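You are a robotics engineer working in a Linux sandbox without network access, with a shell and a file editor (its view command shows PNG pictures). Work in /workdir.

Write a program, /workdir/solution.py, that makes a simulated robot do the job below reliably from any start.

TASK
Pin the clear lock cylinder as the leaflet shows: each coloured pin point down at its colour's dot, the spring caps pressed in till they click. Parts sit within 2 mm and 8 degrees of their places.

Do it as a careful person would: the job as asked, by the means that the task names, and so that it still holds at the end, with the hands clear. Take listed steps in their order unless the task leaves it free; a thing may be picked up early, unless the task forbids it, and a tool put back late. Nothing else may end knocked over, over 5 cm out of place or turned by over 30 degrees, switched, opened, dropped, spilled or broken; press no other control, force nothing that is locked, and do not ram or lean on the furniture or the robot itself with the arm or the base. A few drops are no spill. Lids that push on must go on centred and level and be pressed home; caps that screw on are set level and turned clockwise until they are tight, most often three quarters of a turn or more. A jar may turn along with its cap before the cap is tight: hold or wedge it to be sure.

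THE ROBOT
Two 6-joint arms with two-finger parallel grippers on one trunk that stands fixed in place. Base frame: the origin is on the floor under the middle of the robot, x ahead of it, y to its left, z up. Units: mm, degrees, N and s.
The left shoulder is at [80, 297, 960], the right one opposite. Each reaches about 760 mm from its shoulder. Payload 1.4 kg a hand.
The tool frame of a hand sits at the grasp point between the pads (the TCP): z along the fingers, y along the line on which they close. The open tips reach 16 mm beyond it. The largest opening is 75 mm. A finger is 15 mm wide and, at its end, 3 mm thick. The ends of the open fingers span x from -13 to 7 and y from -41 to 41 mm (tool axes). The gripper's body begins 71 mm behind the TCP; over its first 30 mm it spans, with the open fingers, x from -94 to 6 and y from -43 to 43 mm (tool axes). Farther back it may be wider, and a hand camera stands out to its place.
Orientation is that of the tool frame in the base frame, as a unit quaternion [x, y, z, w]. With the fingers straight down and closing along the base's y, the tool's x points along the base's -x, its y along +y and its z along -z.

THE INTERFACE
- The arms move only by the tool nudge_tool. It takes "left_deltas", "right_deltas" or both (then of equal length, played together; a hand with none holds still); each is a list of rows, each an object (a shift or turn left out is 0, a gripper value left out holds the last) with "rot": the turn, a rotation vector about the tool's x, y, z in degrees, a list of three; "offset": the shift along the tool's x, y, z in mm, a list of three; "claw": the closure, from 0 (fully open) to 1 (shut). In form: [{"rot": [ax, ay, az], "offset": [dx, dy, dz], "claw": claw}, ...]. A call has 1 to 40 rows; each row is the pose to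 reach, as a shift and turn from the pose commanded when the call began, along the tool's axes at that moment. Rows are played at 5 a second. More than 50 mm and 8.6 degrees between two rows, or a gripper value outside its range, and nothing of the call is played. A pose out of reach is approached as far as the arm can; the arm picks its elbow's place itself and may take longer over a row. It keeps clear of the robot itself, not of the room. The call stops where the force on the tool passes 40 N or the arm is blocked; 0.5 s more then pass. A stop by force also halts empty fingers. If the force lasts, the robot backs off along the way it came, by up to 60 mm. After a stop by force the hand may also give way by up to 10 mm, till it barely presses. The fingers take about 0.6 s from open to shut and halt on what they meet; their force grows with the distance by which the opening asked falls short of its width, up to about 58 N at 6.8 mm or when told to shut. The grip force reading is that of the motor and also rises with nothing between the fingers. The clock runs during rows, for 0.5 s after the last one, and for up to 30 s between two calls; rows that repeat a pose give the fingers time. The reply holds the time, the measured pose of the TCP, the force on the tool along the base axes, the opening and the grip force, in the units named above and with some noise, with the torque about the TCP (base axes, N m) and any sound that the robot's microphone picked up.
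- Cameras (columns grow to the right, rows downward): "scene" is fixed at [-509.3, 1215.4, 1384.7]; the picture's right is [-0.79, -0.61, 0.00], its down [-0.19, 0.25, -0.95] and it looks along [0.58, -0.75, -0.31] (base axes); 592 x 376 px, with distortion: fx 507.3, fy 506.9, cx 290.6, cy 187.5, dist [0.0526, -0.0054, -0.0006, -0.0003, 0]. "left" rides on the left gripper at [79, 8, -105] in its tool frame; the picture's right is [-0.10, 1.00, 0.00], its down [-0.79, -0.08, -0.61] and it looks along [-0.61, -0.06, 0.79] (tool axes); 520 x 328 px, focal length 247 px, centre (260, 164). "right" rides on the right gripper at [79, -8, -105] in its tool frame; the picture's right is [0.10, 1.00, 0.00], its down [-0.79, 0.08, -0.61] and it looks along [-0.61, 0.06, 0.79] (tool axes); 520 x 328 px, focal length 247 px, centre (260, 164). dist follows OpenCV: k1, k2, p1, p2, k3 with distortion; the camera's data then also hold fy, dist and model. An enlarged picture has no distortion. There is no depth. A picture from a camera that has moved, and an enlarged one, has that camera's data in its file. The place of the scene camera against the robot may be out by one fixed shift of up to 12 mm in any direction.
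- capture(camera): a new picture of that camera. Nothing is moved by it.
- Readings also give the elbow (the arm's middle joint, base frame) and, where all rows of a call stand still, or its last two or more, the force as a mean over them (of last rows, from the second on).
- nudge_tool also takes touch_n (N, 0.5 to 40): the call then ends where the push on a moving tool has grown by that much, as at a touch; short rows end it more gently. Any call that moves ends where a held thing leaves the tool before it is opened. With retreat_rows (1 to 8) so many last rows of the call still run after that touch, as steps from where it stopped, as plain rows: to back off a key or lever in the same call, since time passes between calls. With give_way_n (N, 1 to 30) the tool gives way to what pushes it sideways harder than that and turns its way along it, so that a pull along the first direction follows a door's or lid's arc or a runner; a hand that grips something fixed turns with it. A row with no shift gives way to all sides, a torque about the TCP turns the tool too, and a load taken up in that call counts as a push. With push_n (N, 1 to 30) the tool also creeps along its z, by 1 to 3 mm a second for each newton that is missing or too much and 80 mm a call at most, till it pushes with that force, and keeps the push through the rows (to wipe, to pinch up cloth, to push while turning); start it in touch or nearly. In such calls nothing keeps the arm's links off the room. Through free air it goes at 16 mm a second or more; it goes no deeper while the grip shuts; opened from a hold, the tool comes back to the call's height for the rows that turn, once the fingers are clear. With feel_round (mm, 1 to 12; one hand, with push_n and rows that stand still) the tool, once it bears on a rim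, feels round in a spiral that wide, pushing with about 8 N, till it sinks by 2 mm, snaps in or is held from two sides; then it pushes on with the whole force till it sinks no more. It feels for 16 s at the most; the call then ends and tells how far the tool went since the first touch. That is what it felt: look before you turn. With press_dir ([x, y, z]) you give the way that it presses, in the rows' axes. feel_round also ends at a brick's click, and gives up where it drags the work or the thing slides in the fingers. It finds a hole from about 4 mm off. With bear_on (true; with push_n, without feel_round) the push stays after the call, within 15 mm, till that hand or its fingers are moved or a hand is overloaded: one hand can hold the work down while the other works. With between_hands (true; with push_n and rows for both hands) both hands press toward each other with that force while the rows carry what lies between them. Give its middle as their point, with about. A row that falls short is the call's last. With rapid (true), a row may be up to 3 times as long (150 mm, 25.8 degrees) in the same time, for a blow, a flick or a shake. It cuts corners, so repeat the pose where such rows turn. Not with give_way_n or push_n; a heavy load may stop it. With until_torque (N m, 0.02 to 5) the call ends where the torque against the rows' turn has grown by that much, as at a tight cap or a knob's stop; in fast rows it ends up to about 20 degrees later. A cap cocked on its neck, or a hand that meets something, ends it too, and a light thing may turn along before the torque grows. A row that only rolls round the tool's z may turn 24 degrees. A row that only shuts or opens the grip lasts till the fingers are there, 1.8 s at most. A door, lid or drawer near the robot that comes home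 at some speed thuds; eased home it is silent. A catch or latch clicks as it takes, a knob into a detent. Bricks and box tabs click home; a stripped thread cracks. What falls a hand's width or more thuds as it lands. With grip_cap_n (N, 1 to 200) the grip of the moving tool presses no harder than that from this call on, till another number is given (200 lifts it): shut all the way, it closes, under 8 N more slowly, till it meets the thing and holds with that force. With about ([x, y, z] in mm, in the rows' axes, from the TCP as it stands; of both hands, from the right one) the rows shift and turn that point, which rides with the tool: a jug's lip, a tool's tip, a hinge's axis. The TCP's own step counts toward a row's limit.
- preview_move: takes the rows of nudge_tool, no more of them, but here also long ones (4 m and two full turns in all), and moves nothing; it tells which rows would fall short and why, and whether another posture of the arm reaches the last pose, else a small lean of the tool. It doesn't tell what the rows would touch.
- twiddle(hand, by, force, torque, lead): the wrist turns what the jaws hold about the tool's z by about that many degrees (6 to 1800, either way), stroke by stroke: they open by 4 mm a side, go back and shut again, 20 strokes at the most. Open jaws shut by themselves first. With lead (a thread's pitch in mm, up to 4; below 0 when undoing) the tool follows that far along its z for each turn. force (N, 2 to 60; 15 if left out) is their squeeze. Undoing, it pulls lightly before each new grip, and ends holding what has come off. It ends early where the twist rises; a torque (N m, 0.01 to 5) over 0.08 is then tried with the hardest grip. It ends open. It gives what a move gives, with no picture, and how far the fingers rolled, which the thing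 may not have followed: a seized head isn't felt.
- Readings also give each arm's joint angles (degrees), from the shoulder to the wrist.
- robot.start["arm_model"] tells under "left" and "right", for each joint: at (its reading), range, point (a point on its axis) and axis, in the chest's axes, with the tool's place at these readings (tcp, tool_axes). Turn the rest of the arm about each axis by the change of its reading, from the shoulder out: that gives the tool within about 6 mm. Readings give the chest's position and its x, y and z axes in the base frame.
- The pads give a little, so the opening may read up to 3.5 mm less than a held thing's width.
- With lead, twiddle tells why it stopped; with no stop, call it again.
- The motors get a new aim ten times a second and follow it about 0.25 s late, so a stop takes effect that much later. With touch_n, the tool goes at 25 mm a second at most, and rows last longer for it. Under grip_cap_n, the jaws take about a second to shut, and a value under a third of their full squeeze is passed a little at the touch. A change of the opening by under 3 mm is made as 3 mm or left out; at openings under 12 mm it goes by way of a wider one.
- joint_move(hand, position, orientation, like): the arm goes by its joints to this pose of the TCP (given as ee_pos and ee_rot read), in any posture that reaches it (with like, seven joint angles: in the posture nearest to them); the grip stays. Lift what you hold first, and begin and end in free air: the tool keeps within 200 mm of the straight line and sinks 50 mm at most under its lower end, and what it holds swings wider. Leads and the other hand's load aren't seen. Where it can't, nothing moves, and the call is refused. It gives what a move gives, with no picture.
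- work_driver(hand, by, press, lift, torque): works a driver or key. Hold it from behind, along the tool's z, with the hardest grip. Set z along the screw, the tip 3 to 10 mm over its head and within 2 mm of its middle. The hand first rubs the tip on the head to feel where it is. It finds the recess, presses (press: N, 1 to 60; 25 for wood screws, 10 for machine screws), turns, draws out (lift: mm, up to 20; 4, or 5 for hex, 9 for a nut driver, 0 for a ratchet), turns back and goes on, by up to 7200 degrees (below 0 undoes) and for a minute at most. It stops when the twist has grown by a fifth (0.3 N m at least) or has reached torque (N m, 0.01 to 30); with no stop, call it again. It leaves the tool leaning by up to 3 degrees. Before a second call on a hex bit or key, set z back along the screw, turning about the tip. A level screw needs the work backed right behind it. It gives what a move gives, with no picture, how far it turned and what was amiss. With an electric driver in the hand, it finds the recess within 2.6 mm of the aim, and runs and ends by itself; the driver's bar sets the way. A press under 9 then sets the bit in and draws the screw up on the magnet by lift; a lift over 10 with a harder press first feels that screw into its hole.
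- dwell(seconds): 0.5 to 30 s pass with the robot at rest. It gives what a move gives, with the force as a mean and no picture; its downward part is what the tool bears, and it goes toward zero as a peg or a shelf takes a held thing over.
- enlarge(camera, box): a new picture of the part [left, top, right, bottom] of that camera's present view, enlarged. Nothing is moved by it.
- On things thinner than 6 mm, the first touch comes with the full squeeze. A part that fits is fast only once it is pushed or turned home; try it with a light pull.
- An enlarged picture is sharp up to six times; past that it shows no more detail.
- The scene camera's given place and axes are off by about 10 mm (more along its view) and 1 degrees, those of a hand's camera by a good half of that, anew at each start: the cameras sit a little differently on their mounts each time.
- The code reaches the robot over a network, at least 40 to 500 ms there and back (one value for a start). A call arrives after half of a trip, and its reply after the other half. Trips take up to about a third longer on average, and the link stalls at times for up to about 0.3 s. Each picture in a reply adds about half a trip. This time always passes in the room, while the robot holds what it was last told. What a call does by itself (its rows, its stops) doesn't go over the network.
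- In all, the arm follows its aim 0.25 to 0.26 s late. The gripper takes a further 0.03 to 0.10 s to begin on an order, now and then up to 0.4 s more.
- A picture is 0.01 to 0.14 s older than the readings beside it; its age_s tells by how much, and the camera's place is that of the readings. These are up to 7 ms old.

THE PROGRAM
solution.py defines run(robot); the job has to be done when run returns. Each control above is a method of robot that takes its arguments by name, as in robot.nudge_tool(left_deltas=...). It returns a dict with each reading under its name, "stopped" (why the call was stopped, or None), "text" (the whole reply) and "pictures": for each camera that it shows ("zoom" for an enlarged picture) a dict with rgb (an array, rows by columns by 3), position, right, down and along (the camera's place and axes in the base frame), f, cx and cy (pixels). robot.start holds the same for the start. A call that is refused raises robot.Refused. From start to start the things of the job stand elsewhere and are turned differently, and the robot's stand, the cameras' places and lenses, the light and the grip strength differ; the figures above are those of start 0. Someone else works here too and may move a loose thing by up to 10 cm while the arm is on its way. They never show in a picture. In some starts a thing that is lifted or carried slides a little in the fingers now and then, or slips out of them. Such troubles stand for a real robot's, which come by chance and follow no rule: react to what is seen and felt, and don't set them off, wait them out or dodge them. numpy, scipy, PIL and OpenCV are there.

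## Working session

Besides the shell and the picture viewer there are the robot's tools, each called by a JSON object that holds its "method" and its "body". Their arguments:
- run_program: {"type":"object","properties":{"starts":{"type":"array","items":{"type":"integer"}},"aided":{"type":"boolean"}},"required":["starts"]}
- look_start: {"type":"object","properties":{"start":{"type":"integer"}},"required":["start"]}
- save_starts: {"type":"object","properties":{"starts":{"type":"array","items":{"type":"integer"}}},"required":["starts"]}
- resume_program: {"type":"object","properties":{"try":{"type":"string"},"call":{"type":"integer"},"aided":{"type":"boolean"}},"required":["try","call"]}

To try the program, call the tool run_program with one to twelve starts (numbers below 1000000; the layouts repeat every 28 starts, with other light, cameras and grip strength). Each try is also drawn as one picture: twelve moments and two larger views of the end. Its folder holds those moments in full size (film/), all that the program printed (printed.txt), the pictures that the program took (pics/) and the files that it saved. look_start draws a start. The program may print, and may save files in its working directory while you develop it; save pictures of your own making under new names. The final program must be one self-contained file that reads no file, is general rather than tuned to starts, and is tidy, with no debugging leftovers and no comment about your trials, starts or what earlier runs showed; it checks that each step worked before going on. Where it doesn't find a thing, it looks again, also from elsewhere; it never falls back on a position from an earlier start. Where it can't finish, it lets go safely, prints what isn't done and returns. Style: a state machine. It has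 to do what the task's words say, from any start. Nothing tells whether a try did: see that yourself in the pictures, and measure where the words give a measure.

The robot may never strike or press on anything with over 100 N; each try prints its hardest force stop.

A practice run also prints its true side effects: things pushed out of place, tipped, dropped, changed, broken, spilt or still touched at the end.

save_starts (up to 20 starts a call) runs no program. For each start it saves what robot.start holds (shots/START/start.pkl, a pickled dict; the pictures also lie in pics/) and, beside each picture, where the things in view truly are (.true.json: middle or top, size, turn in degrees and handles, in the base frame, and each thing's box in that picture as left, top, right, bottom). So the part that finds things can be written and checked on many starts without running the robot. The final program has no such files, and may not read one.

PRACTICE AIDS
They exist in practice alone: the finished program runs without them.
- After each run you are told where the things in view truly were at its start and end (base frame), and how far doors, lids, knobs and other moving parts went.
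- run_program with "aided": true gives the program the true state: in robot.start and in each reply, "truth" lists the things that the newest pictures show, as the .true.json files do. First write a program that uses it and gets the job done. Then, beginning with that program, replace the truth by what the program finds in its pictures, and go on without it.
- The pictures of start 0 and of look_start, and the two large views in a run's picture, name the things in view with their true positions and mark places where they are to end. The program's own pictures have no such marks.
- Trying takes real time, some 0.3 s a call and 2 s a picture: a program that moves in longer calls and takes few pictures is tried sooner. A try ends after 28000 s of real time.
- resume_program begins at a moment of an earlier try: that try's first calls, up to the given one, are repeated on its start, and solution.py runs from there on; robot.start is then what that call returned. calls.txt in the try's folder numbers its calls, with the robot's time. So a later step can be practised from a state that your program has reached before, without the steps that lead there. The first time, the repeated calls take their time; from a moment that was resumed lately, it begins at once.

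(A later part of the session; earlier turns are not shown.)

{"method": "run_program", "body": {"starts": [3060,3061,3062,3063,3064,3065,3066,3067,3068,3069,3070,3076]}}

```text
start 3060: the program ran to its end; ended at 994 s after 618 calls; force stops 0; side effects: none; picture: runs/071_start3060/film.png
truly, at the start (base frame, mm): cylinder core middle [514.0, -345.0, 777.0], turned 73.0 degrees; giant key middle [582.0, -281.0, 780.0], turned -90.0 degrees; green key pin middle [349.0, 35.0, 763.0], turned 52.0 degrees; driver pin middle [506.0, 190.0, 761.0], turned 109.0 degrees; purple key pin middle [477.0, 106.0, 768.0], turned -77.0 degrees; driver pin middle [496.0, 152.0, 761.0], turned -147.0 degrees; orange key pin middle [432.0, 262.0, 754.0], turned -12.0 degrees; driver pin middle [521.0, 66.0, 761.0], turned -32.0 degrees; red key pin middle [386.0, 214.0, 760.0], turned -163.0 degrees; driver pin middle [584.0, 262.0, 750.0], turned 99.0 degrees; yellow key pin middle [412.0, 157.0, 762.0], turned -179.0 degrees; driver pin middle [562.0, 124.0, 761.0], turned -20.0 degrees; blue key pin middle [440.0, 140.0, 766.0], turned -90.0 degrees; driver pin middle [631.0, 93.0, 761.0], turned 168.0 degrees; spring cap middle [378.0, 18.0, 771.0], turned -90.0 degrees; spring cap middle [308.0, -65.0, 747.0], turned 44.0 degrees
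truly, at the end (base frame, mm): cylinder core middle [495.0, -68.0, 798.0], turned -90.0 degrees; giant key middle [495.0, -101.0, 793.0], turned -90.0 degrees; green key pin middle [495.0, -15.0, 810.0], turned 43.0 degrees; driver pin middle [494.0, -50.0, 833.0], turned 78.0 degrees; purple key pin middle [495.0, -33.0, 806.0], turned -78.0 degrees; driver pin middle [495.0, -33.0, 833.0], turned -167.0 degrees; orange key pin middle [494.0, -51.0, 809.0], turned -45.0 degrees; driver pin middle [495.0, -87.0, 833.0], turned -42.0 degrees; red key pin middle [495.0, -69.0, 813.0], turned 164.0 degrees; driver pin middle [495.0, -104.0, 833.0], turned 60.0 degrees; yellow key pin middle [495.0, -87.0, 812.0], turned 168.0 degrees; driver pin middle [495.0, -68.0, 833.0], turned -49.0 degrees; blue key pin middle [494.0, -104.0, 807.0], turned -118.0 degrees; driver pin middle [494.0, -15.0, 833.0], turned 152.0 degrees; spring cap middle [495.0, -15.0, 863.0], turned -116.0 degrees; spring cap middle [495.0, -69.0, 863.0], turned -75.0 degrees
The cylinder is pinned.

start 3061: the program ran to its end; ended at 1221 s after 709 calls; force stops 0; side effects: none; picture: runs/071_start3061/film.png
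truly, at the start (base frame, mm): cylinder core middle [395.0, -204.0, 780.0], turned -90.0 degrees; giant key middle [582.0, -181.0, 780.0], turned -90.0 degrees; green key pin middle [411.0, 199.0, 763.0], turned 64.0 degrees; driver pin middle [533.0, 346.0, 750.0], turned 56.0 degrees; purple key pin middle [476.0, 163.0, 768.0], turned 42.0 degrees; driver pin middle [498.0, 250.0, 761.0], turned -150.0 degrees; orange key pin middle [472.0, 352.0, 754.0], turned -44.0 degrees; driver pin middle [506.0, 193.0, 761.0], turned 167.0 degrees; red key pin middle [380.0, 387.0, 750.0], turned 137.0 degrees; driver pin middle [563.0, 318.0, 761.0], turned 37.0 degrees; yellow key pin middle [341.0, 260.0, 762.0], turned -176.0 degrees; driver pin middle [583.0, 240.0, 761.0], turned -90.0 degrees; blue key pin middle [468.0, 222.0, 766.0], turned 74.0 degrees; driver pin middle [623.0, 204.0, 761.0], turned 177.0 degrees; spring cap middle [330.0, 123.0, 754.0], turned -178.0 degrees; spring cap middle [343.0, 93.0, 757.0], turned 139.0 degrees
truly, at the end (base frame, mm): cylinder core middle [495.0, 32.0, 798.0], turned -90.0 degrees; giant key middle [495.0, 0.0, 793.0], turned -90.0 degrees; green key pin middle [495.0, 86.0, 810.0], turned 53.0 degrees; driver pin middle [495.0, 32.0, 833.0], turned 15.0 degrees; purple key pin middle [495.0, 68.0, 806.0], turned 60.0 degrees; driver pin middle [494.0, 68.0, 833.0], turned -170.0 degrees; orange key pin middle [495.0, 49.0, 809.0], turned -81.0 degrees; driver pin middle [494.0, 50.0, 833.0], turned 147.0 degrees; red key pin middle [495.0, 32.0, 813.0], turned 84.0 degrees; driver pin middle [495.0, 86.0, 833.0], turned 13.0 degrees; yellow key pin middle [495.0, 13.0, 812.0], turned 160.0 degrees; driver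 pin middle [495.0, 14.0, 833.0], turned -117.0 degrees; blue key pin middle [495.0, -5.0, 807.0], turned 47.0 degrees; driver pin middle [495.0, -5.0, 833.0], turned 167.0 degrees; spring cap middle [495.0, 85.0, 863.0], turned 167.0 degrees; spring cap middle [495.0, 67.0, 863.0], turned 166.0 degrees
Setback: the driver is not where it was seen
Setback: the fingers missed the cap
The cylinder is pinned.

start 3062: the program ran to its end; ended at 1456 s after 687 calls; force stops 0; side effects: none; picture: runs/071_start3062/film.png
truly, at the start (base frame, mm): cylinder core middle [430.0, -233.0, 777.0], turned -9.0 degrees; giant key middle [582.0, -131.0, 780.0], turned -90.0 degrees; green key pin middle [351.0, 250.0, 763.0], turned -11.0 degrees; driver pin middle [513.0, 443.0, 750.0], turned -173.0 degrees; purple key pin middle [440.0, 235.0, 768.0], turned -90.0 degrees; driver pin middle [500.0, 297.0, 761.0], turned 68.0 degrees; orange key pin middle [453.0, 402.0, 754.0], turned -105.0 degrees; driver pin middle [478.0, 236.0, 761.0], turned -22.0 degrees; red key pin middle [401.0, 425.0, 750.0], turned -125.0 degrees; driver pin middle [615.0, 431.0, 750.0], turned -39.0 degrees; yellow key pin middle [361.0, 301.0, 762.0], turned -50.0 degrees; driver pin middle [554.0, 290.0, 761.0], turned -133.0 degrees; blue key pin middle [440.0, 290.0, 766.0], turned -90.0 degrees; driver pin middle [583.0, 235.0, 761.0], turned -90.0 degrees; spring cap middle [352.0, 175.0, 758.0], turned 43.0 degrees; spring cap middle [378.0, 126.0, 771.0], turned -90.0 degrees
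truly, at the end (base frame, mm): cylinder core middle [495.0, 82.0, 798.0], turned -90.0 degrees; giant key middle [494.0, 49.0, 793.0], turned -90.0 degrees; driver pin middle [495.0, 99.0, 833.0], turned 147.0 degrees; driver pin middle [495.0, 81.0, 833.0], turned 43.0 degrees; driver pin middle [495.0, 118.0, 833.0], turned -36.0 degrees; driver pin middle [495.0, 136.0, 833.0], turned -78.0 degrees; driver pin middle [495.0, 45.0, 833.0], turned 168.0 degrees; driver pin middle [494.0, 63.0, 833.0], turned -119.0 degrees; spring cap middle [495.0, 135.0, 863.0], turned 131.0 degrees; spring cap middle [495.0, 117.0, 863.0], turned 8.0 degrees; spring cap middle [495.0, 81.0, 863.0], turned -11.0 degrees; spring cap middle [495.0, 45.0, 863.0], turned -106.0 degrees; spring cap middle [495.0, 63.0, 863.0], turned -84.0 degrees; spring cap middle [495.0, 99.0, 863.0], turned -135.0 degrees
The cylinder is pinned.

start 3063: the program ran to its end; ended at 1494 s after 733 calls; force stops 0; side effects: none; picture: runs/071_start3063/film.png
truly, at the start (base frame, mm): cylinder core middle [445.0, -304.0, 780.0], turned -90.0 degrees; giant key middle [632.0, -281.0, 780.0], turned -90.0 degrees; green key pin middle [373.0, 71.0, 746.0], turned -88.0 degrees; driver pin middle [563.0, 230.0, 761.0], turned -146.0 degrees; purple key pin middle [529.0, 93.0, 768.0], turned -150.0 degrees; driver pin middle [595.0, 138.0, 761.0], turned 44.0 degrees; orange key pin middle [455.0, 249.0, 754.0], turned 146.0 degrees; driver pin middle [557.0, 104.0, 761.0], turned -90.0 degrees; red key pin middle [432.0, 195.0, 760.0], turned -90.0 degrees; driver pin middle [676.0, 260.0, 750.0], turned 93.0 degrees; yellow key pin middle [378.0, 142.0, 746.0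], turned 92.0 degrees; driver pin middle [651.0, 155.0, 761.0], turned -125.0 degrees; blue key pin middle [510.0, 152.0, 766.0], turned 92.0 degrees; driver pin middle [653.0, 44.0, 761.0], turned 179.0 degrees; spring cap middle [428.0, 18.0, 771.0], turned -90.0 degrees; spring cap middle [428.0, -24.0, 771.0], turned -90.0 degrees
truly, at the end (base frame, mm): cylinder core middle [545.0, -68.0, 798.0], turned -90.0 degrees; giant key middle [544.0, -101.0, 793.0], turned -91.0 degrees; green key pin middle [544.0, -14.0, 810.0], turned 75.0 degrees; driver pin middle [544.0, -32.0, 833.0], turned -167.0 degrees; purple key pin middle [545.0, -32.0, 806.0], turned -166.0 degrees; driver pin middle [544.0, -51.0, 833.0], turned 18.0 degrees; orange key pin middle [544.0, -51.0, 809.0], turned 131.0 degrees; driver pin middle [545.0, -105.0, 833.0], turned -41.0 degrees; red key pin middle [545.0, -69.0, 813.0], turned -109.0 degrees; driver pin middle [544.0, -15.0, 833.0], turned 68.0 degrees; yellow key pin middle [544.0, -86.0, 812.0], turned -36.0 degrees; driver pin middle [544.0, -87.0, 833.0], turned -156.0 degrees; blue key pin middle [544.0, -105.0, 807.0], turned 65.0 degrees; driver pin middle [545.0, -68.0, 833.0], turned 166.0 degrees; spring cap middle [544.0, -15.0, 863.0], turned -131.0 degrees; spring cap middle [544.0, -51.0, 863.0], turned -104.0 degrees
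Setback: the key lies otherwise than was thought
Setback: the right arm was stopped on its way
Setback: the key lies otherwise than was thought
Setback: the key lies otherwise than was thought
Setback: the driver is not where it was seen
The cylinder is pinned.

start 3064: the program ran to its end; ended at 1274 s after 595 calls; force stops 0; side effects: none; picture: runs/071_start3064/film.png
truly, at the start (base frame, mm): cylinder core middle [424.0, -316.0, 773.0], turned 89.0 degrees; giant key middle [532.0, -181.0, 780.0], turned -90.0 degrees; green key pin middle [293.0, 167.0, 763.0], turned -12.0 degrees; driver pin middle [437.0, 311.0, 761.0], turned 60.0 degrees; purple key pin middle [390.0, 185.0, 768.0], turned -90.0 degrees; driver pin middle [507.0, 248.0, 761.0], turned 123.0 degrees; orange key pin middle [403.0, 363.0, 754.0], turned -76.0 degrees; driver pin middle [494.0, 170.0, 761.0], turned -42.0 degrees; red key pin middle [333.0, 371.0, 750.0], turned -26.0 degrees; driver pin middle [557.0, 272.0, 761.0], turned -125.0 degrees; yellow key pin middle [361.0, 233.0, 762.0], turned -165.0 degrees; driver pin middle [581.0, 202.0, 761.0], turned 20.0 degrees; blue key pin middle [413.0, 256.0, 766.0], turned -113.0 degrees; driver pin middle [533.0, 185.0, 761.0], turned -90.0 degrees; spring cap middle [360.0, 152.0, 758.0], turned 24.0 degrees; spring cap middle [328.0, 76.0, 771.0], turned -90.0 degrees
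truly, at the end (base frame, mm): cylinder core middle [445.0, 32.0, 798.0], turned -90.0 degrees; giant key middle [444.0, -1.0, 793.0], turned -90.0 degrees; driver pin middle [444.0, 68.0, 833.0], turned 15.0 degrees; purple key pin middle [445.0, 68.0, 806.0], turned -104.0 degrees; driver pin middle [444.0, -5.0, 833.0], turned 100.0 degrees; orange key pin middle [444.0, 50.0, 809.0], turned -149.0 degrees; driver pin middle [445.0, 13.0, 833.0], turned -56.0 degrees; red key pin middle [445.0, 32.0, 813.0], turned -74.0 degrees; driver pin middle [444.0, 31.0, 833.0], turned -159.0 degrees; yellow key pin middle [445.0, 14.0, 812.0], turned 163.0 degrees; driver pin middle [445.0, 85.0, 833.0], turned 1.0 degrees; blue key pin middle [445.0, -4.0, 807.0], turned -128.0 degrees; driver pin middle [445.0, 49.0, 833.0], turned -99.0 degrees; spring cap middle [445.0, 85.0, 863.0], turned 117.0 degrees; spring cap middle [445.0, 67.0, 863.0], turned -44.0 degrees; spring cap middle [445.0, 49.0, 863.0], turned -137.0 degrees
The cylinder is pinned.

start 3065: the program ran to its end; ended at 1123 s after 637 calls; force stops 0; side effects: none; picture: runs/071_start3065/film.png
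truly, at the start (base frame, mm): cylinder core middle [395.0, -304.0, 780.0], turned -90.0 degrees; giant key middle [582.0, -281.0, 780.0], turned -90.0 degrees; green key pin middle [382.0, 85.0, 763.0], turned -90.0 degrees; driver pin middle [489.0, 179.0, 761.0], turned -143.0 degrees; purple key pin middle [438.0, 55.0, 768.0], turned 83.0 degrees; driver pin middle [525.0, 140.0, 761.0], turned -90.0 degrees; orange key pin middle [474.0, 226.0, 765.0], turned 48.0 degrees; driver pin middle [498.0, 102.0, 761.0], turned -30.0 degrees; red key pin middle [382.0, 214.0, 760.0], turned -99.0 degrees; driver pin middle [609.0, 238.0, 761.0], turned -62.0 degrees; yellow key pin middle [382.0, 140.0, 762.0], turned -90.0 degrees; driver pin middle [583.0, 140.0, 761.0], turned -90.0 degrees; blue key pin middle [440.0, 140.0, 766.0], turned -90.0 degrees; driver pin middle [601.0, 81.0, 761.0], turned 71.0 degrees; spring cap middle [312.0, 81.0, 747.0], turned 108.0 degrees; spring cap middle [378.0, -24.0, 771.0], turned -90.0 degrees
truly, at the end (base frame, mm): cylinder core middle [495.0, -69.0, 798.0], turned -90.0 degrees; giant key middle [495.0, -101.0, 793.0], turned -90.0 degrees; green key pin middle [494.0, -14.0, 810.0], turned -90.0 degrees; driver pin middle [495.0, -32.0, 833.0], turned -164.0 degrees; purple key pin middle [495.0, -32.0, 806.0], turned 69.0 degrees; driver pin middle [494.0, -87.0, 833.0], turned -106.0 degrees; orange key pin middle [495.0, -51.0, 809.0], turned 14.0 degrees; driver pin middle [494.0, -69.0, 833.0], turned -38.0 degrees; red key pin middle [495.0, -69.0, 813.0], turned -130.0 degrees; driver pin middle [494.0, -15.0, 833.0], turned -77.0 degrees; yellow key pin middle [495.0, -87.0, 812.0], turned -103.0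 degrees; driver pin middle [495.0, -105.0, 833.0], turned -100.0 degrees; blue key pin middle [494.0, -105.0, 807.0], turned -125.0 degrees; driver pin middle [495.0, -51.0, 833.0], turned 50.0 degrees; spring cap middle [495.0, -15.0, 863.0], turned -142.0 degrees; spring cap middle [495.0, -33.0, 863.0], turned -140.0 degrees
The cylinder is pinned.

start 3066: the program ran to its end; ended at 1072 s after 665 calls; force stops 0; side effects: none; picture: runs/071_start3066/film.png
truly, at the start (base frame, mm): cylinder core middle [481.0, -268.0, 775.0], turned -92.0 degrees; giant key middle [532.0, -181.0, 780.0], turned -90.0 degrees; green key pin middle [332.0, 185.0, 763.0], turned -90.0 degrees; driver pin middle [425.0, 346.0, 750.0], turned -12.0 degrees; purple key pin middle [390.0, 185.0, 768.0], turned -90.0 degrees; driver pin middle [430.0, 249.0, 761.0], turned -156.0 degrees; orange key pin middle [376.0, 339.0, 765.0], turned 163.0 degrees; driver pin middle [418.0, 200.0, 761.0], turned 145.0 degrees; red key pin middle [341.0, 363.0, 750.0], turned 73.0 degrees; driver pin middle [554.0, 330.0, 761.0], turned 127.0 degrees; yellow key pin middle [342.0, 217.0, 762.0], turned 9.0 degrees; driver pin middle [533.0, 240.0, 761.0], turned -90.0 degrees; blue key pin middle [390.0, 240.0, 766.0], turned -90.0 degrees; driver pin middle [577.0, 195.0, 761.0], turned -44.0 degrees; spring cap middle [328.0, 118.0, 771.0], turned -90.0 degrees; spring cap middle [328.0, 76.0, 771.0], turned -90.0 degrees
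truly, at the end (base frame, mm): cylinder core middle [445.0, 31.0, 798.0], turned -90.0 degrees; giant key middle [444.0, -1.0, 793.0], turned -90.0 degrees; green key pin middle [445.0, 86.0, 810.0], turned -103.0 degrees; driver pin middle [444.0, 67.0, 833.0], turned -51.0 degrees; purple key pin middle [444.0, 67.0, 806.0], turned -102.0 degrees; driver pin middle [444.0, 85.0, 833.0], turned -175.0 degrees; orange key pin middle [445.0, 49.0, 809.0], turned 125.0 degrees; driver pin middle [445.0, 49.0, 833.0], turned 135.0 degrees; red key pin middle [445.0, 32.0, 813.0], turned 13.0 degrees; driver pin middle [445.0, 31.0, 833.0], turned 89.0 degrees; yellow key pin middle [444.0, 14.0, 812.0], turned -15.0 degrees; driver pin middle [444.0, 13.0, 833.0], turned -119.0 degrees; blue key pin middle [445.0, -4.0, 807.0], turned -119.0 degrees; driver pin middle [444.0, -5.0, 833.0], turned -74.0 degrees; spring cap middle [445.0, 85.0, 863.0], turned -27.0 degrees; spring cap middle [445.0, 67.0, 863.0], turned -28.0 degrees
The cylinder is pinned.

start 3067: the program ran to its end; ended at 1314 s after 663 calls; force stops 0; side effects: none; picture: runs/071_start3067/film.png
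truly, at the start (base frame, mm): cylinder core middle [495.0, -304.0, 780.0], turned -90.0 degrees; giant key middle [682.0, -281.0, 780.0], turned -90.0 degrees; green key pin middle [507.0, 99.0, 763.0], turned 44.0 degrees; driver pin middle [573.0, 197.0, 761.0], turned 145.0 degrees; purple key pin middle [540.0, 85.0, 768.0], turned -90.0 degrees; driver pin middle [597.0, 156.0, 761.0], turned -179.0 degrees; orange key pin middle [555.0, 251.0, 754.0], turned -170.0 degrees; driver pin middle [610.0, 53.0, 761.0], turned 172.0 degrees; red key pin middle [506.0, 256.0, 750.0], turned 53.0 degrees; driver pin middle [729.0, 177.0, 761.0], turned -150.0 degrees; yellow key pin middle [433.0, 143.0, 751.0], turned 30.0 degrees; driver pin middle [683.0, 140.0, 761.0], turned -90.0 degrees; blue key pin middle [521.0, 148.0, 766.0], turned -17.0 degrees; driver pin middle [664.0, 47.0, 761.0], turned -15.0 degrees; spring cap middle [436.0, 23.0, 754.0], turned 172.0 degrees; spring cap middle [478.0, -24.0, 771.0], turned -90.0 degrees
truly, at the end (base frame, mm): cylinder core middle [595.0, -68.0, 798.0], turned -90.0 degrees; giant key middle [595.0, -100.0, 793.0], turned -90.0 degrees; green key pin middle [595.0, -14.0, 810.0], turned 83.0 degrees; driver pin middle [595.0, -14.0, 833.0], turned 130.0 degrees; purple key pin middle [595.0, -32.0, 806.0], turned -105.0 degrees; driver pin middle [595.0, -50.0, 833.0], turned 166.0 degrees; orange key pin middle [594.0, -50.0, 809.0], turned 170.0 degrees; driver pin middle [594.0, -68.0, 833.0], turned 165.0 degrees; red key pin middle [595.0, -68.0, 813.0], turned 47.0 degrees; driver pin middle [595.0, -32.0, 833.0], turned -166.0 degrees; yellow key pin middle [594.0, -86.0, 812.0], turned -23.0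 degrees; driver pin middle [594.0, -86.0, 833.0], turned -127.0 degrees; blue key pin middle [594.0, -104.0, 807.0], turned 7.0 degrees; driver pin middle [594.0, -105.0, 833.0], turned -25.0 degrees; spring cap middle [595.0, -14.0, 863.0], turned 123.0 degrees; spring cap middle [595.0, -32.0, 863.0], turned -83.0 degrees
The cylinder is pinned.

start 3068: the program ran to its end; ended at 1407 s after 719 calls; force stops 0; side effects: none; picture: runs/071_start3068/film.png
truly, at the start (base frame, mm): cylinder core middle [452.0, -327.0, 777.0], turned -170.0 degrees; giant key middle [582.0, -231.0, 780.0], turned -90.0 degrees; green key pin middle [380.0, 100.0, 763.0], turned -111.0 degrees; driver pin middle [498.0, 305.0, 746.0], turned -180.0 degrees; purple key pin middle [460.0, 123.0, 768.0], turned 69.0 degrees; driver pin middle [495.0, 196.0, 761.0], turned -37.0 degrees; orange key pin middle [450.0, 272.0, 765.0], turned -92.0 degrees; driver pin middle [551.0, 134.0, 761.0], turned -97.0 degrees; red key pin middle [424.0, 310.0, 750.0], turned 140.0 degrees; driver pin middle [618.0, 308.0, 746.0], turned -180.0 degrees; yellow key pin middle [342.0, 208.0, 762.0], turned -163.0 degrees; driver pin middle [626.0, 155.0, 761.0], turned -66.0 degrees; blue key pin middle [463.0, 209.0, 766.0], turned 174.0 degrees; driver pin middle [622.0, 123.0, 761.0], turned -125.0 degrees; spring cap middle [354.0, 58.0, 758.0], turned 29.0 degrees; spring cap middle [378.0, 26.0, 771.0], turned -90.0 degrees
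truly, at the end (base frame, mm): cylinder core middle [494.0, -18.0, 798.0], turned -90.0 degrees; giant key middle [494.0, -50.0, 793.0], turned -90.0 degrees; driver pin middle [495.0, -55.0, 833.0], turned 14.0 degrees; purple key pin middle [494.0, 18.0, 806.0], turned 57.0 degrees; driver pin middle [495.0, 36.0, 833.0], turned -68.0 degrees; orange key pin middle [494.0, -1.0, 809.0], turned -122.0 degrees; driver pin middle [494.0, 18.0, 833.0], turned -107.0 degrees; red key pin middle [495.0, -18.0, 813.0], turned 105.0 degrees; driver pin middle [494.0, -36.0, 833.0], turned -1.0 degrees; yellow key pin middle [494.0, -36.0, 812.0], turned -160.0 degrees; driver pin middle [494.0, -18.0, 833.0], turned -96.0 degrees; blue key pin middle [495.0, -55.0, 807.0], turned 136.0 degrees; driver pin middle [494.0, -1.0, 833.0], turned -135.0 degrees; spring cap middle [495.0, 36.0, 863.0], turned 105.0 degrees; spring cap middle [494.0, 18.0, 863.0], turned -77.0 degrees; spring cap middle [494.0, -18.0, 863.0], turned 52.0 degrees
The cylinder is pinned.

start 3069: the program ran to its end; ended at 1252 s after 661 calls; force stops 0; side effects: none; picture: runs/071_start3069/film.png
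truly, at the start (base frame, mm): cylinder core middle [488.0, -244.0, 777.0], turned 58.0 degrees; giant key middle [582.0, -181.0, 780.0], turned -90.0 degrees; green key pin middle [392.0, 148.0, 763.0], turned 75.0 degrees; driver pin middle [521.0, 370.0, 750.0], turned -91.0 degrees; purple key pin middle [440.0, 185.0, 768.0], turned -90.0 degrees; driver pin middle [492.0, 230.0, 761.0], turned 167.0 degrees; orange key pin middle [459.0, 362.0, 754.0], turned -45.0 degrees; driver pin middle [488.0, 163.0, 761.0], turned -102.0 degrees; red key pin middle [389.0, 352.0, 750.0], turned 46.0 degrees; driver pin middle [562.0, 267.0, 761.0], turned 153.0 degrees; yellow key pin middle [348.0, 202.0, 762.0], turned -55.0 degrees; driver pin middle [625.0, 232.0, 761.0], turned -117.0 degrees; blue key pin middle [440.0, 240.0, 766.0], turned -90.0 degrees; driver pin middle [564.0, 152.0, 761.0], turned 44.0 degrees; spring cap middle [378.0, 118.0, 771.0], turned -90.0 degrees; spring cap middle [378.0, 76.0, 771.0], turned -90.0 degrees
truly, at the end (base frame, mm): cylinder core middle [495.0, 31.0, 798.0], turned -90.0 degrees; giant key middle [495.0, -1.0, 793.0], turned -90.0 degrees; driver pin middle [494.0, 85.0, 833.0], turned -125.0 degrees; purple key pin middle [495.0, 68.0, 806.0], turned -113.0 degrees; driver pin middle [494.0, 68.0, 833.0], turned 146.0 degrees; orange key pin middle [495.0, 50.0, 809.0], turned -50.0 degrees; driver pin middle [495.0, 31.0, 833.0], turned -110.0 degrees; red key pin middle [495.0, 32.0, 813.0], turned -39.0 degrees; driver pin middle [495.0, 13.0, 833.0], turned 120.0 degrees; yellow key pin middle [495.0, 14.0, 812.0], turned -80.0 degrees; driver pin middle [495.0, -5.0, 833.0], turned -131.0 degrees;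 blue key pin middle [495.0, -5.0, 807.0], turned -108.0 degrees; driver pin middle [494.0, 50.0, 833.0], turned 21.0 degrees; spring cap middle [495.0, 85.0, 863.0], turned -73.0 degrees; spring cap middle [495.0, 67.0, 863.0], turned -113.0 degrees; spring cap middle [495.0, 31.0, 863.0], turned -51.0 degrees
The cylinder is pinned.

start 3070: the program ran to its end; ended at 1362 s after 746 calls; force stops 0; side effects: none; picture: runs/071_start3070/film.png
truly, at the start (base frame, mm): cylinder core middle [316.0, -309.0, 777.0], turned 16.0 degrees; giant key middle [532.0, -281.0, 780.0], turned -90.0 degrees; green key pin middle [332.0, 85.0, 763.0], turned -90.0 degrees; driver pin middle [491.0, 263.0, 750.0], turned 150.0 degrees; purple key pin middle [390.0, 85.0, 768.0], turned -90.0 degrees; driver pin middle [447.0, 100.0, 761.0], turned -126.0 degrees; orange key pin middle [430.0, 215.0, 765.0], turned 83.0 degrees; driver pin middle [453.0, 43.0, 761.0], turned -19.0 degrees; red key pin middle [343.0, 271.0, 750.0], turned -64.0 degrees; driver pin middle [562.0, 194.0, 761.0], turned 54.0 degrees; yellow key pin middle [367.0, 136.0, 762.0], turned 13.0 degrees; driver pin middle [533.0, 140.0, 761.0], turned -90.0 degrees; blue key pin middle [414.0, 154.0, 766.0], turned 128.0 degrees; driver pin middle [533.0, 85.0, 761.0], turned -90.0 degrees; spring cap middle [328.0, 18.0, 771.0], turned -90.0 degrees; spring cap middle [328.0, -24.0, 771.0], turned -90.0 degrees
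truly, at the end (base frame, mm): cylinder core middle [445.0, -68.0, 798.0], turned -90.0 degrees; giant key middle [444.0, -100.0, 793.0], turned -90.0 degrees; green key pin middle [444.0, -15.0, 810.0], turned -86.0 degrees; driver pin middle [445.0, -15.0, 833.0], turned 136.0 degrees; purple key pin middle [444.0, -32.0, 806.0], turned -101.0 degrees; driver pin middle [445.0, -50.0, 833.0], turned -141.0 degrees; orange key pin middle [445.0, -51.0, 809.0], turned 53.0 degrees; driver pin middle [444.0, -104.0, 833.0], turned -31.0 degrees; red key pin middle [445.0, -68.0, 813.0], turned -93.0 degrees; driver pin middle [444.0, -32.0, 833.0], turned 23.0 degrees; yellow key pin middle [444.0, -86.0, 812.0], turned 47.0 degrees; driver pin middle [445.0, -68.0, 833.0], turned -117.0 degrees; blue key pin middle [444.0, -104.0, 807.0], turned 103.0 degrees; driver pin middle [444.0, -87.0, 833.0], turned -127.0 degrees; spring cap middle [445.0, -15.0, 863.0], turned -50.0 degrees; spring cap middle [445.0, -33.0, 863.0], turned -150.0 degrees
Setback: the yellow is not where it was seen
The cylinder is pinned.

start 3076: the program ran to its end; ended at 1312 s after 752 calls; force stops 0; side effects: none; picture: runs/071_start3076/film.png
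truly, at the start (base frame, mm): cylinder core middle [515.0, -329.0, 777.0], turned 10.0 degrees; giant key middle [632.0, -231.0, 780.0], turned -90.0 degrees; green key pin middle [436.0, 117.0, 763.0], turned -54.0 degrees; driver pin middle [580.0, 266.0, 761.0], turned -22.0 degrees; purple key pin middle [488.0, 113.0, 768.0], turned -32.0 degrees; driver pin middle [575.0, 190.0, 761.0], turned -90.0 degrees; orange key pin middle [526.0, 318.0, 754.0], turned 168.0 degrees; driver pin middle [549.0, 133.0, 761.0], turned 74.0 degrees; red key pin middle [460.0, 301.0, 750.0], turned -87.0 degrees; driver pin middle [647.0, 302.0, 746.0], turned -5.0 degrees; yellow key pin middle [416.0, 170.0, 762.0], turned 73.0 degrees; driver pin middle [662.0, 193.0, 761.0], turned -84.0 degrees; blue key pin middle [516.0, 178.0, 766.0], turned 39.0 degrees; driver pin middle [599.0, 100.0, 761.0], turned 174.0 degrees; spring cap middle [428.0, 68.0, 771.0], turned -90.0 degrees; spring cap middle [378.0, 47.0, 753.0], turned 149.0 degrees
truly, at the end (base frame, mm): cylinder core middle [545.0, -18.0, 798.0], turned -90.0 degrees; giant key middle [544.0, -50.0, 793.0], turned -90.0 degrees; green key pin middle [545.0, 36.0, 810.0], turned -47.0 degrees; driver pin middle [545.0, 35.0, 833.0], turned -50.0 degrees; purple key pin middle [545.0, 18.0, 806.0], turned -44.0 degrees; driver pin middle [545.0, 17.0, 833.0], turned -107.0 degrees; orange key pin middle [545.0, -1.0, 809.0], turned 137.0 degrees; driver pin middle [545.0, -19.0, 833.0], turned 62.0 degrees; red key pin middle [545.0, -18.0, 813.0], turned -116.0 degrees; driver pin middle [544.0, -54.0, 833.0], turned -137.0 degrees; yellow key pin middle [545.0, -36.0, 812.0], turned 66.0 degrees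; driver pin middle [545.0, 0.0, 833.0], turned -107.0 degrees; blue key pin middle [544.0, -54.0, 807.0], turned 17.0 degrees; driver pin middle [545.0, -36.0, 833.0], turned -27.0 degrees; spring cap middle [545.0, 36.0, 863.0], turned -61.0 degrees; spring cap middle [545.0, 18.0, 863.0], turned 134.0 degrees
Setback: the core lies otherwise than was thought
Setback: the fingers missed the driver
Setback: the driver is not where it was seen
The cylinder is pinned.
```

```bash
cd /workdir && cmp solution.py my/final_071.py && echo same && wc -l solution.py && ls runs | grep '^071' && grep -nE "open\(|np\.load|pickle|imwrite|imread|\.save\(|truth" solution.py; for d in runs/071_*; do echo "== $d"; cat $d/printed.txt; done
```

```text
same
2801 solution.py
071_start3060
071_start3061
071_start3062
071_start3063
071_start3064
071_start3065
071_start3066
071_start3067
071_start3068
071_start3069
071_start3070
071_start3076
== runs/071_start3060
The cylinder is pinned.
== runs/071_start3061
Setback: the driver is not where it was seen
Setback: the fingers missed the cap
The cylinder is pinned.
== runs/071_start3062
The cylinder is pinned.
== runs/071_start3063
Setback: the key lies otherwise than was thought
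Setback: the right arm was stopped on its way
Setback: the key lies otherwise than was thought
Setback: the key lies otherwise than was thought
Setback: the driver is not where it was seen
The cylinder is pinned.
== runs/071_start3064
The cylinder is pinned.
== runs/071_start3065
The cylinder is pinned.
== runs/071_start3066
The cylinder is pinned.
== runs/071_start3067
The cylinder is pinned.
== runs/071_start3068
The cylinder is pinned.
== runs/071_start3069
The cylinder is pinned.
== runs/071_start3070
Setback: the yellow is not where it was seen
The cylinder is pinned.
== runs/071_start3076
Setback: the core lies otherwise than was thought
Setback: the fingers missed the driver
Setback: the driver is not where it was seen
The cylinder is pinned.
```

View /workdir/runs/071_start3076/film.png

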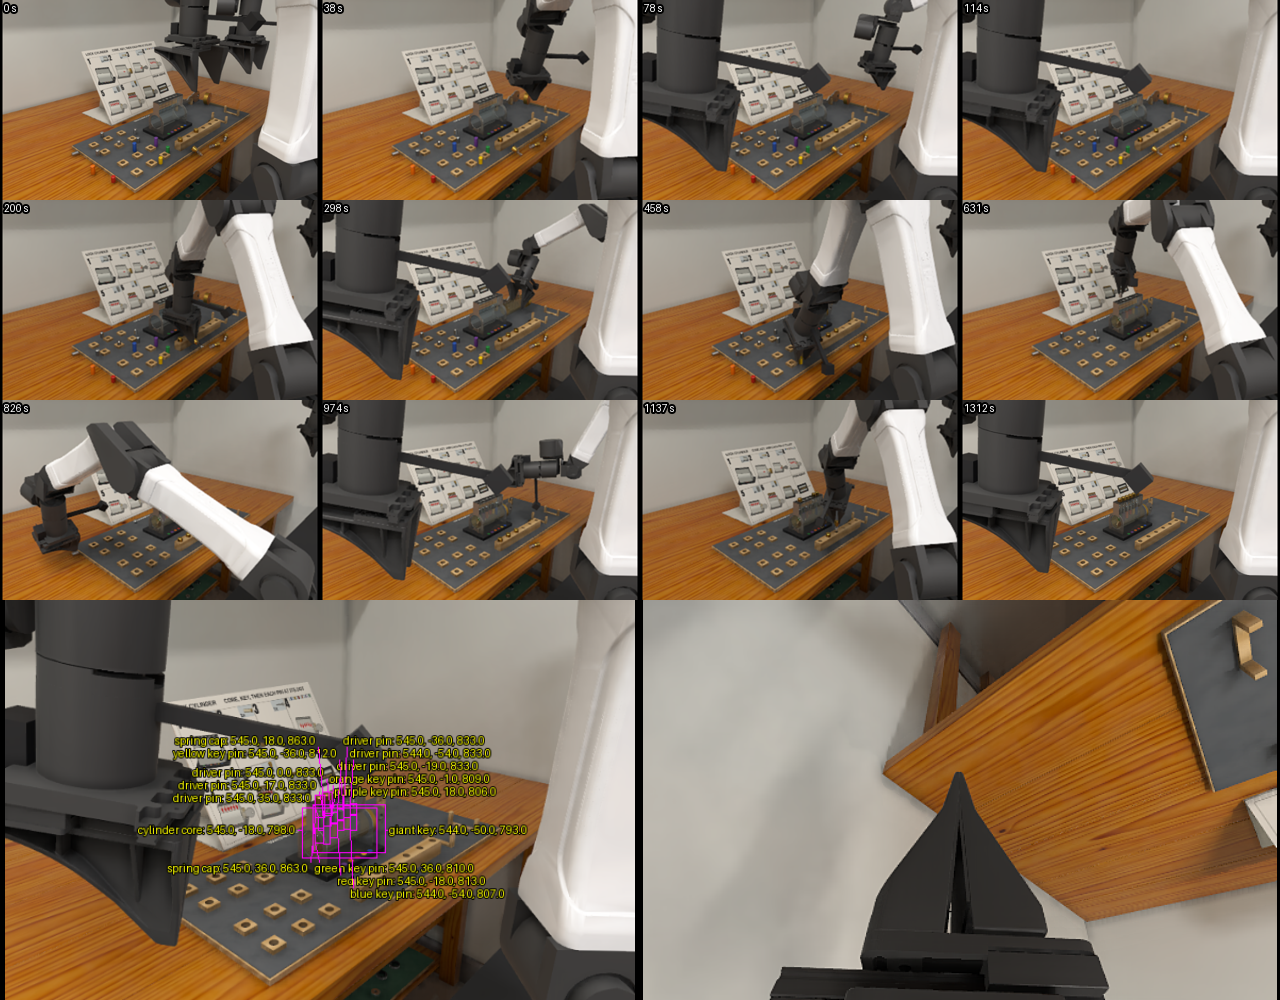

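View /workdir/runs/071_start3063/film.png

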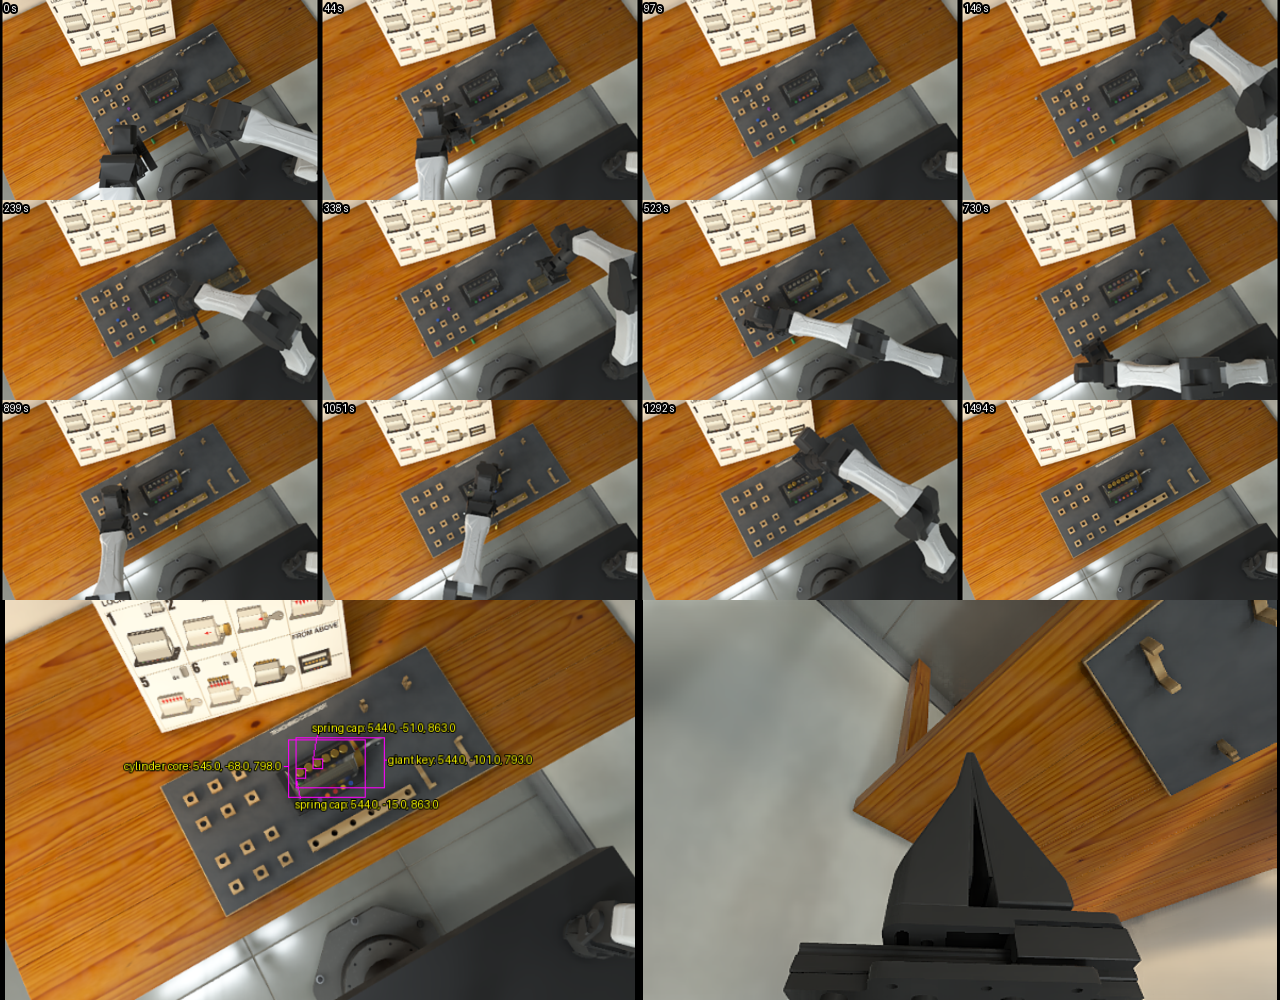

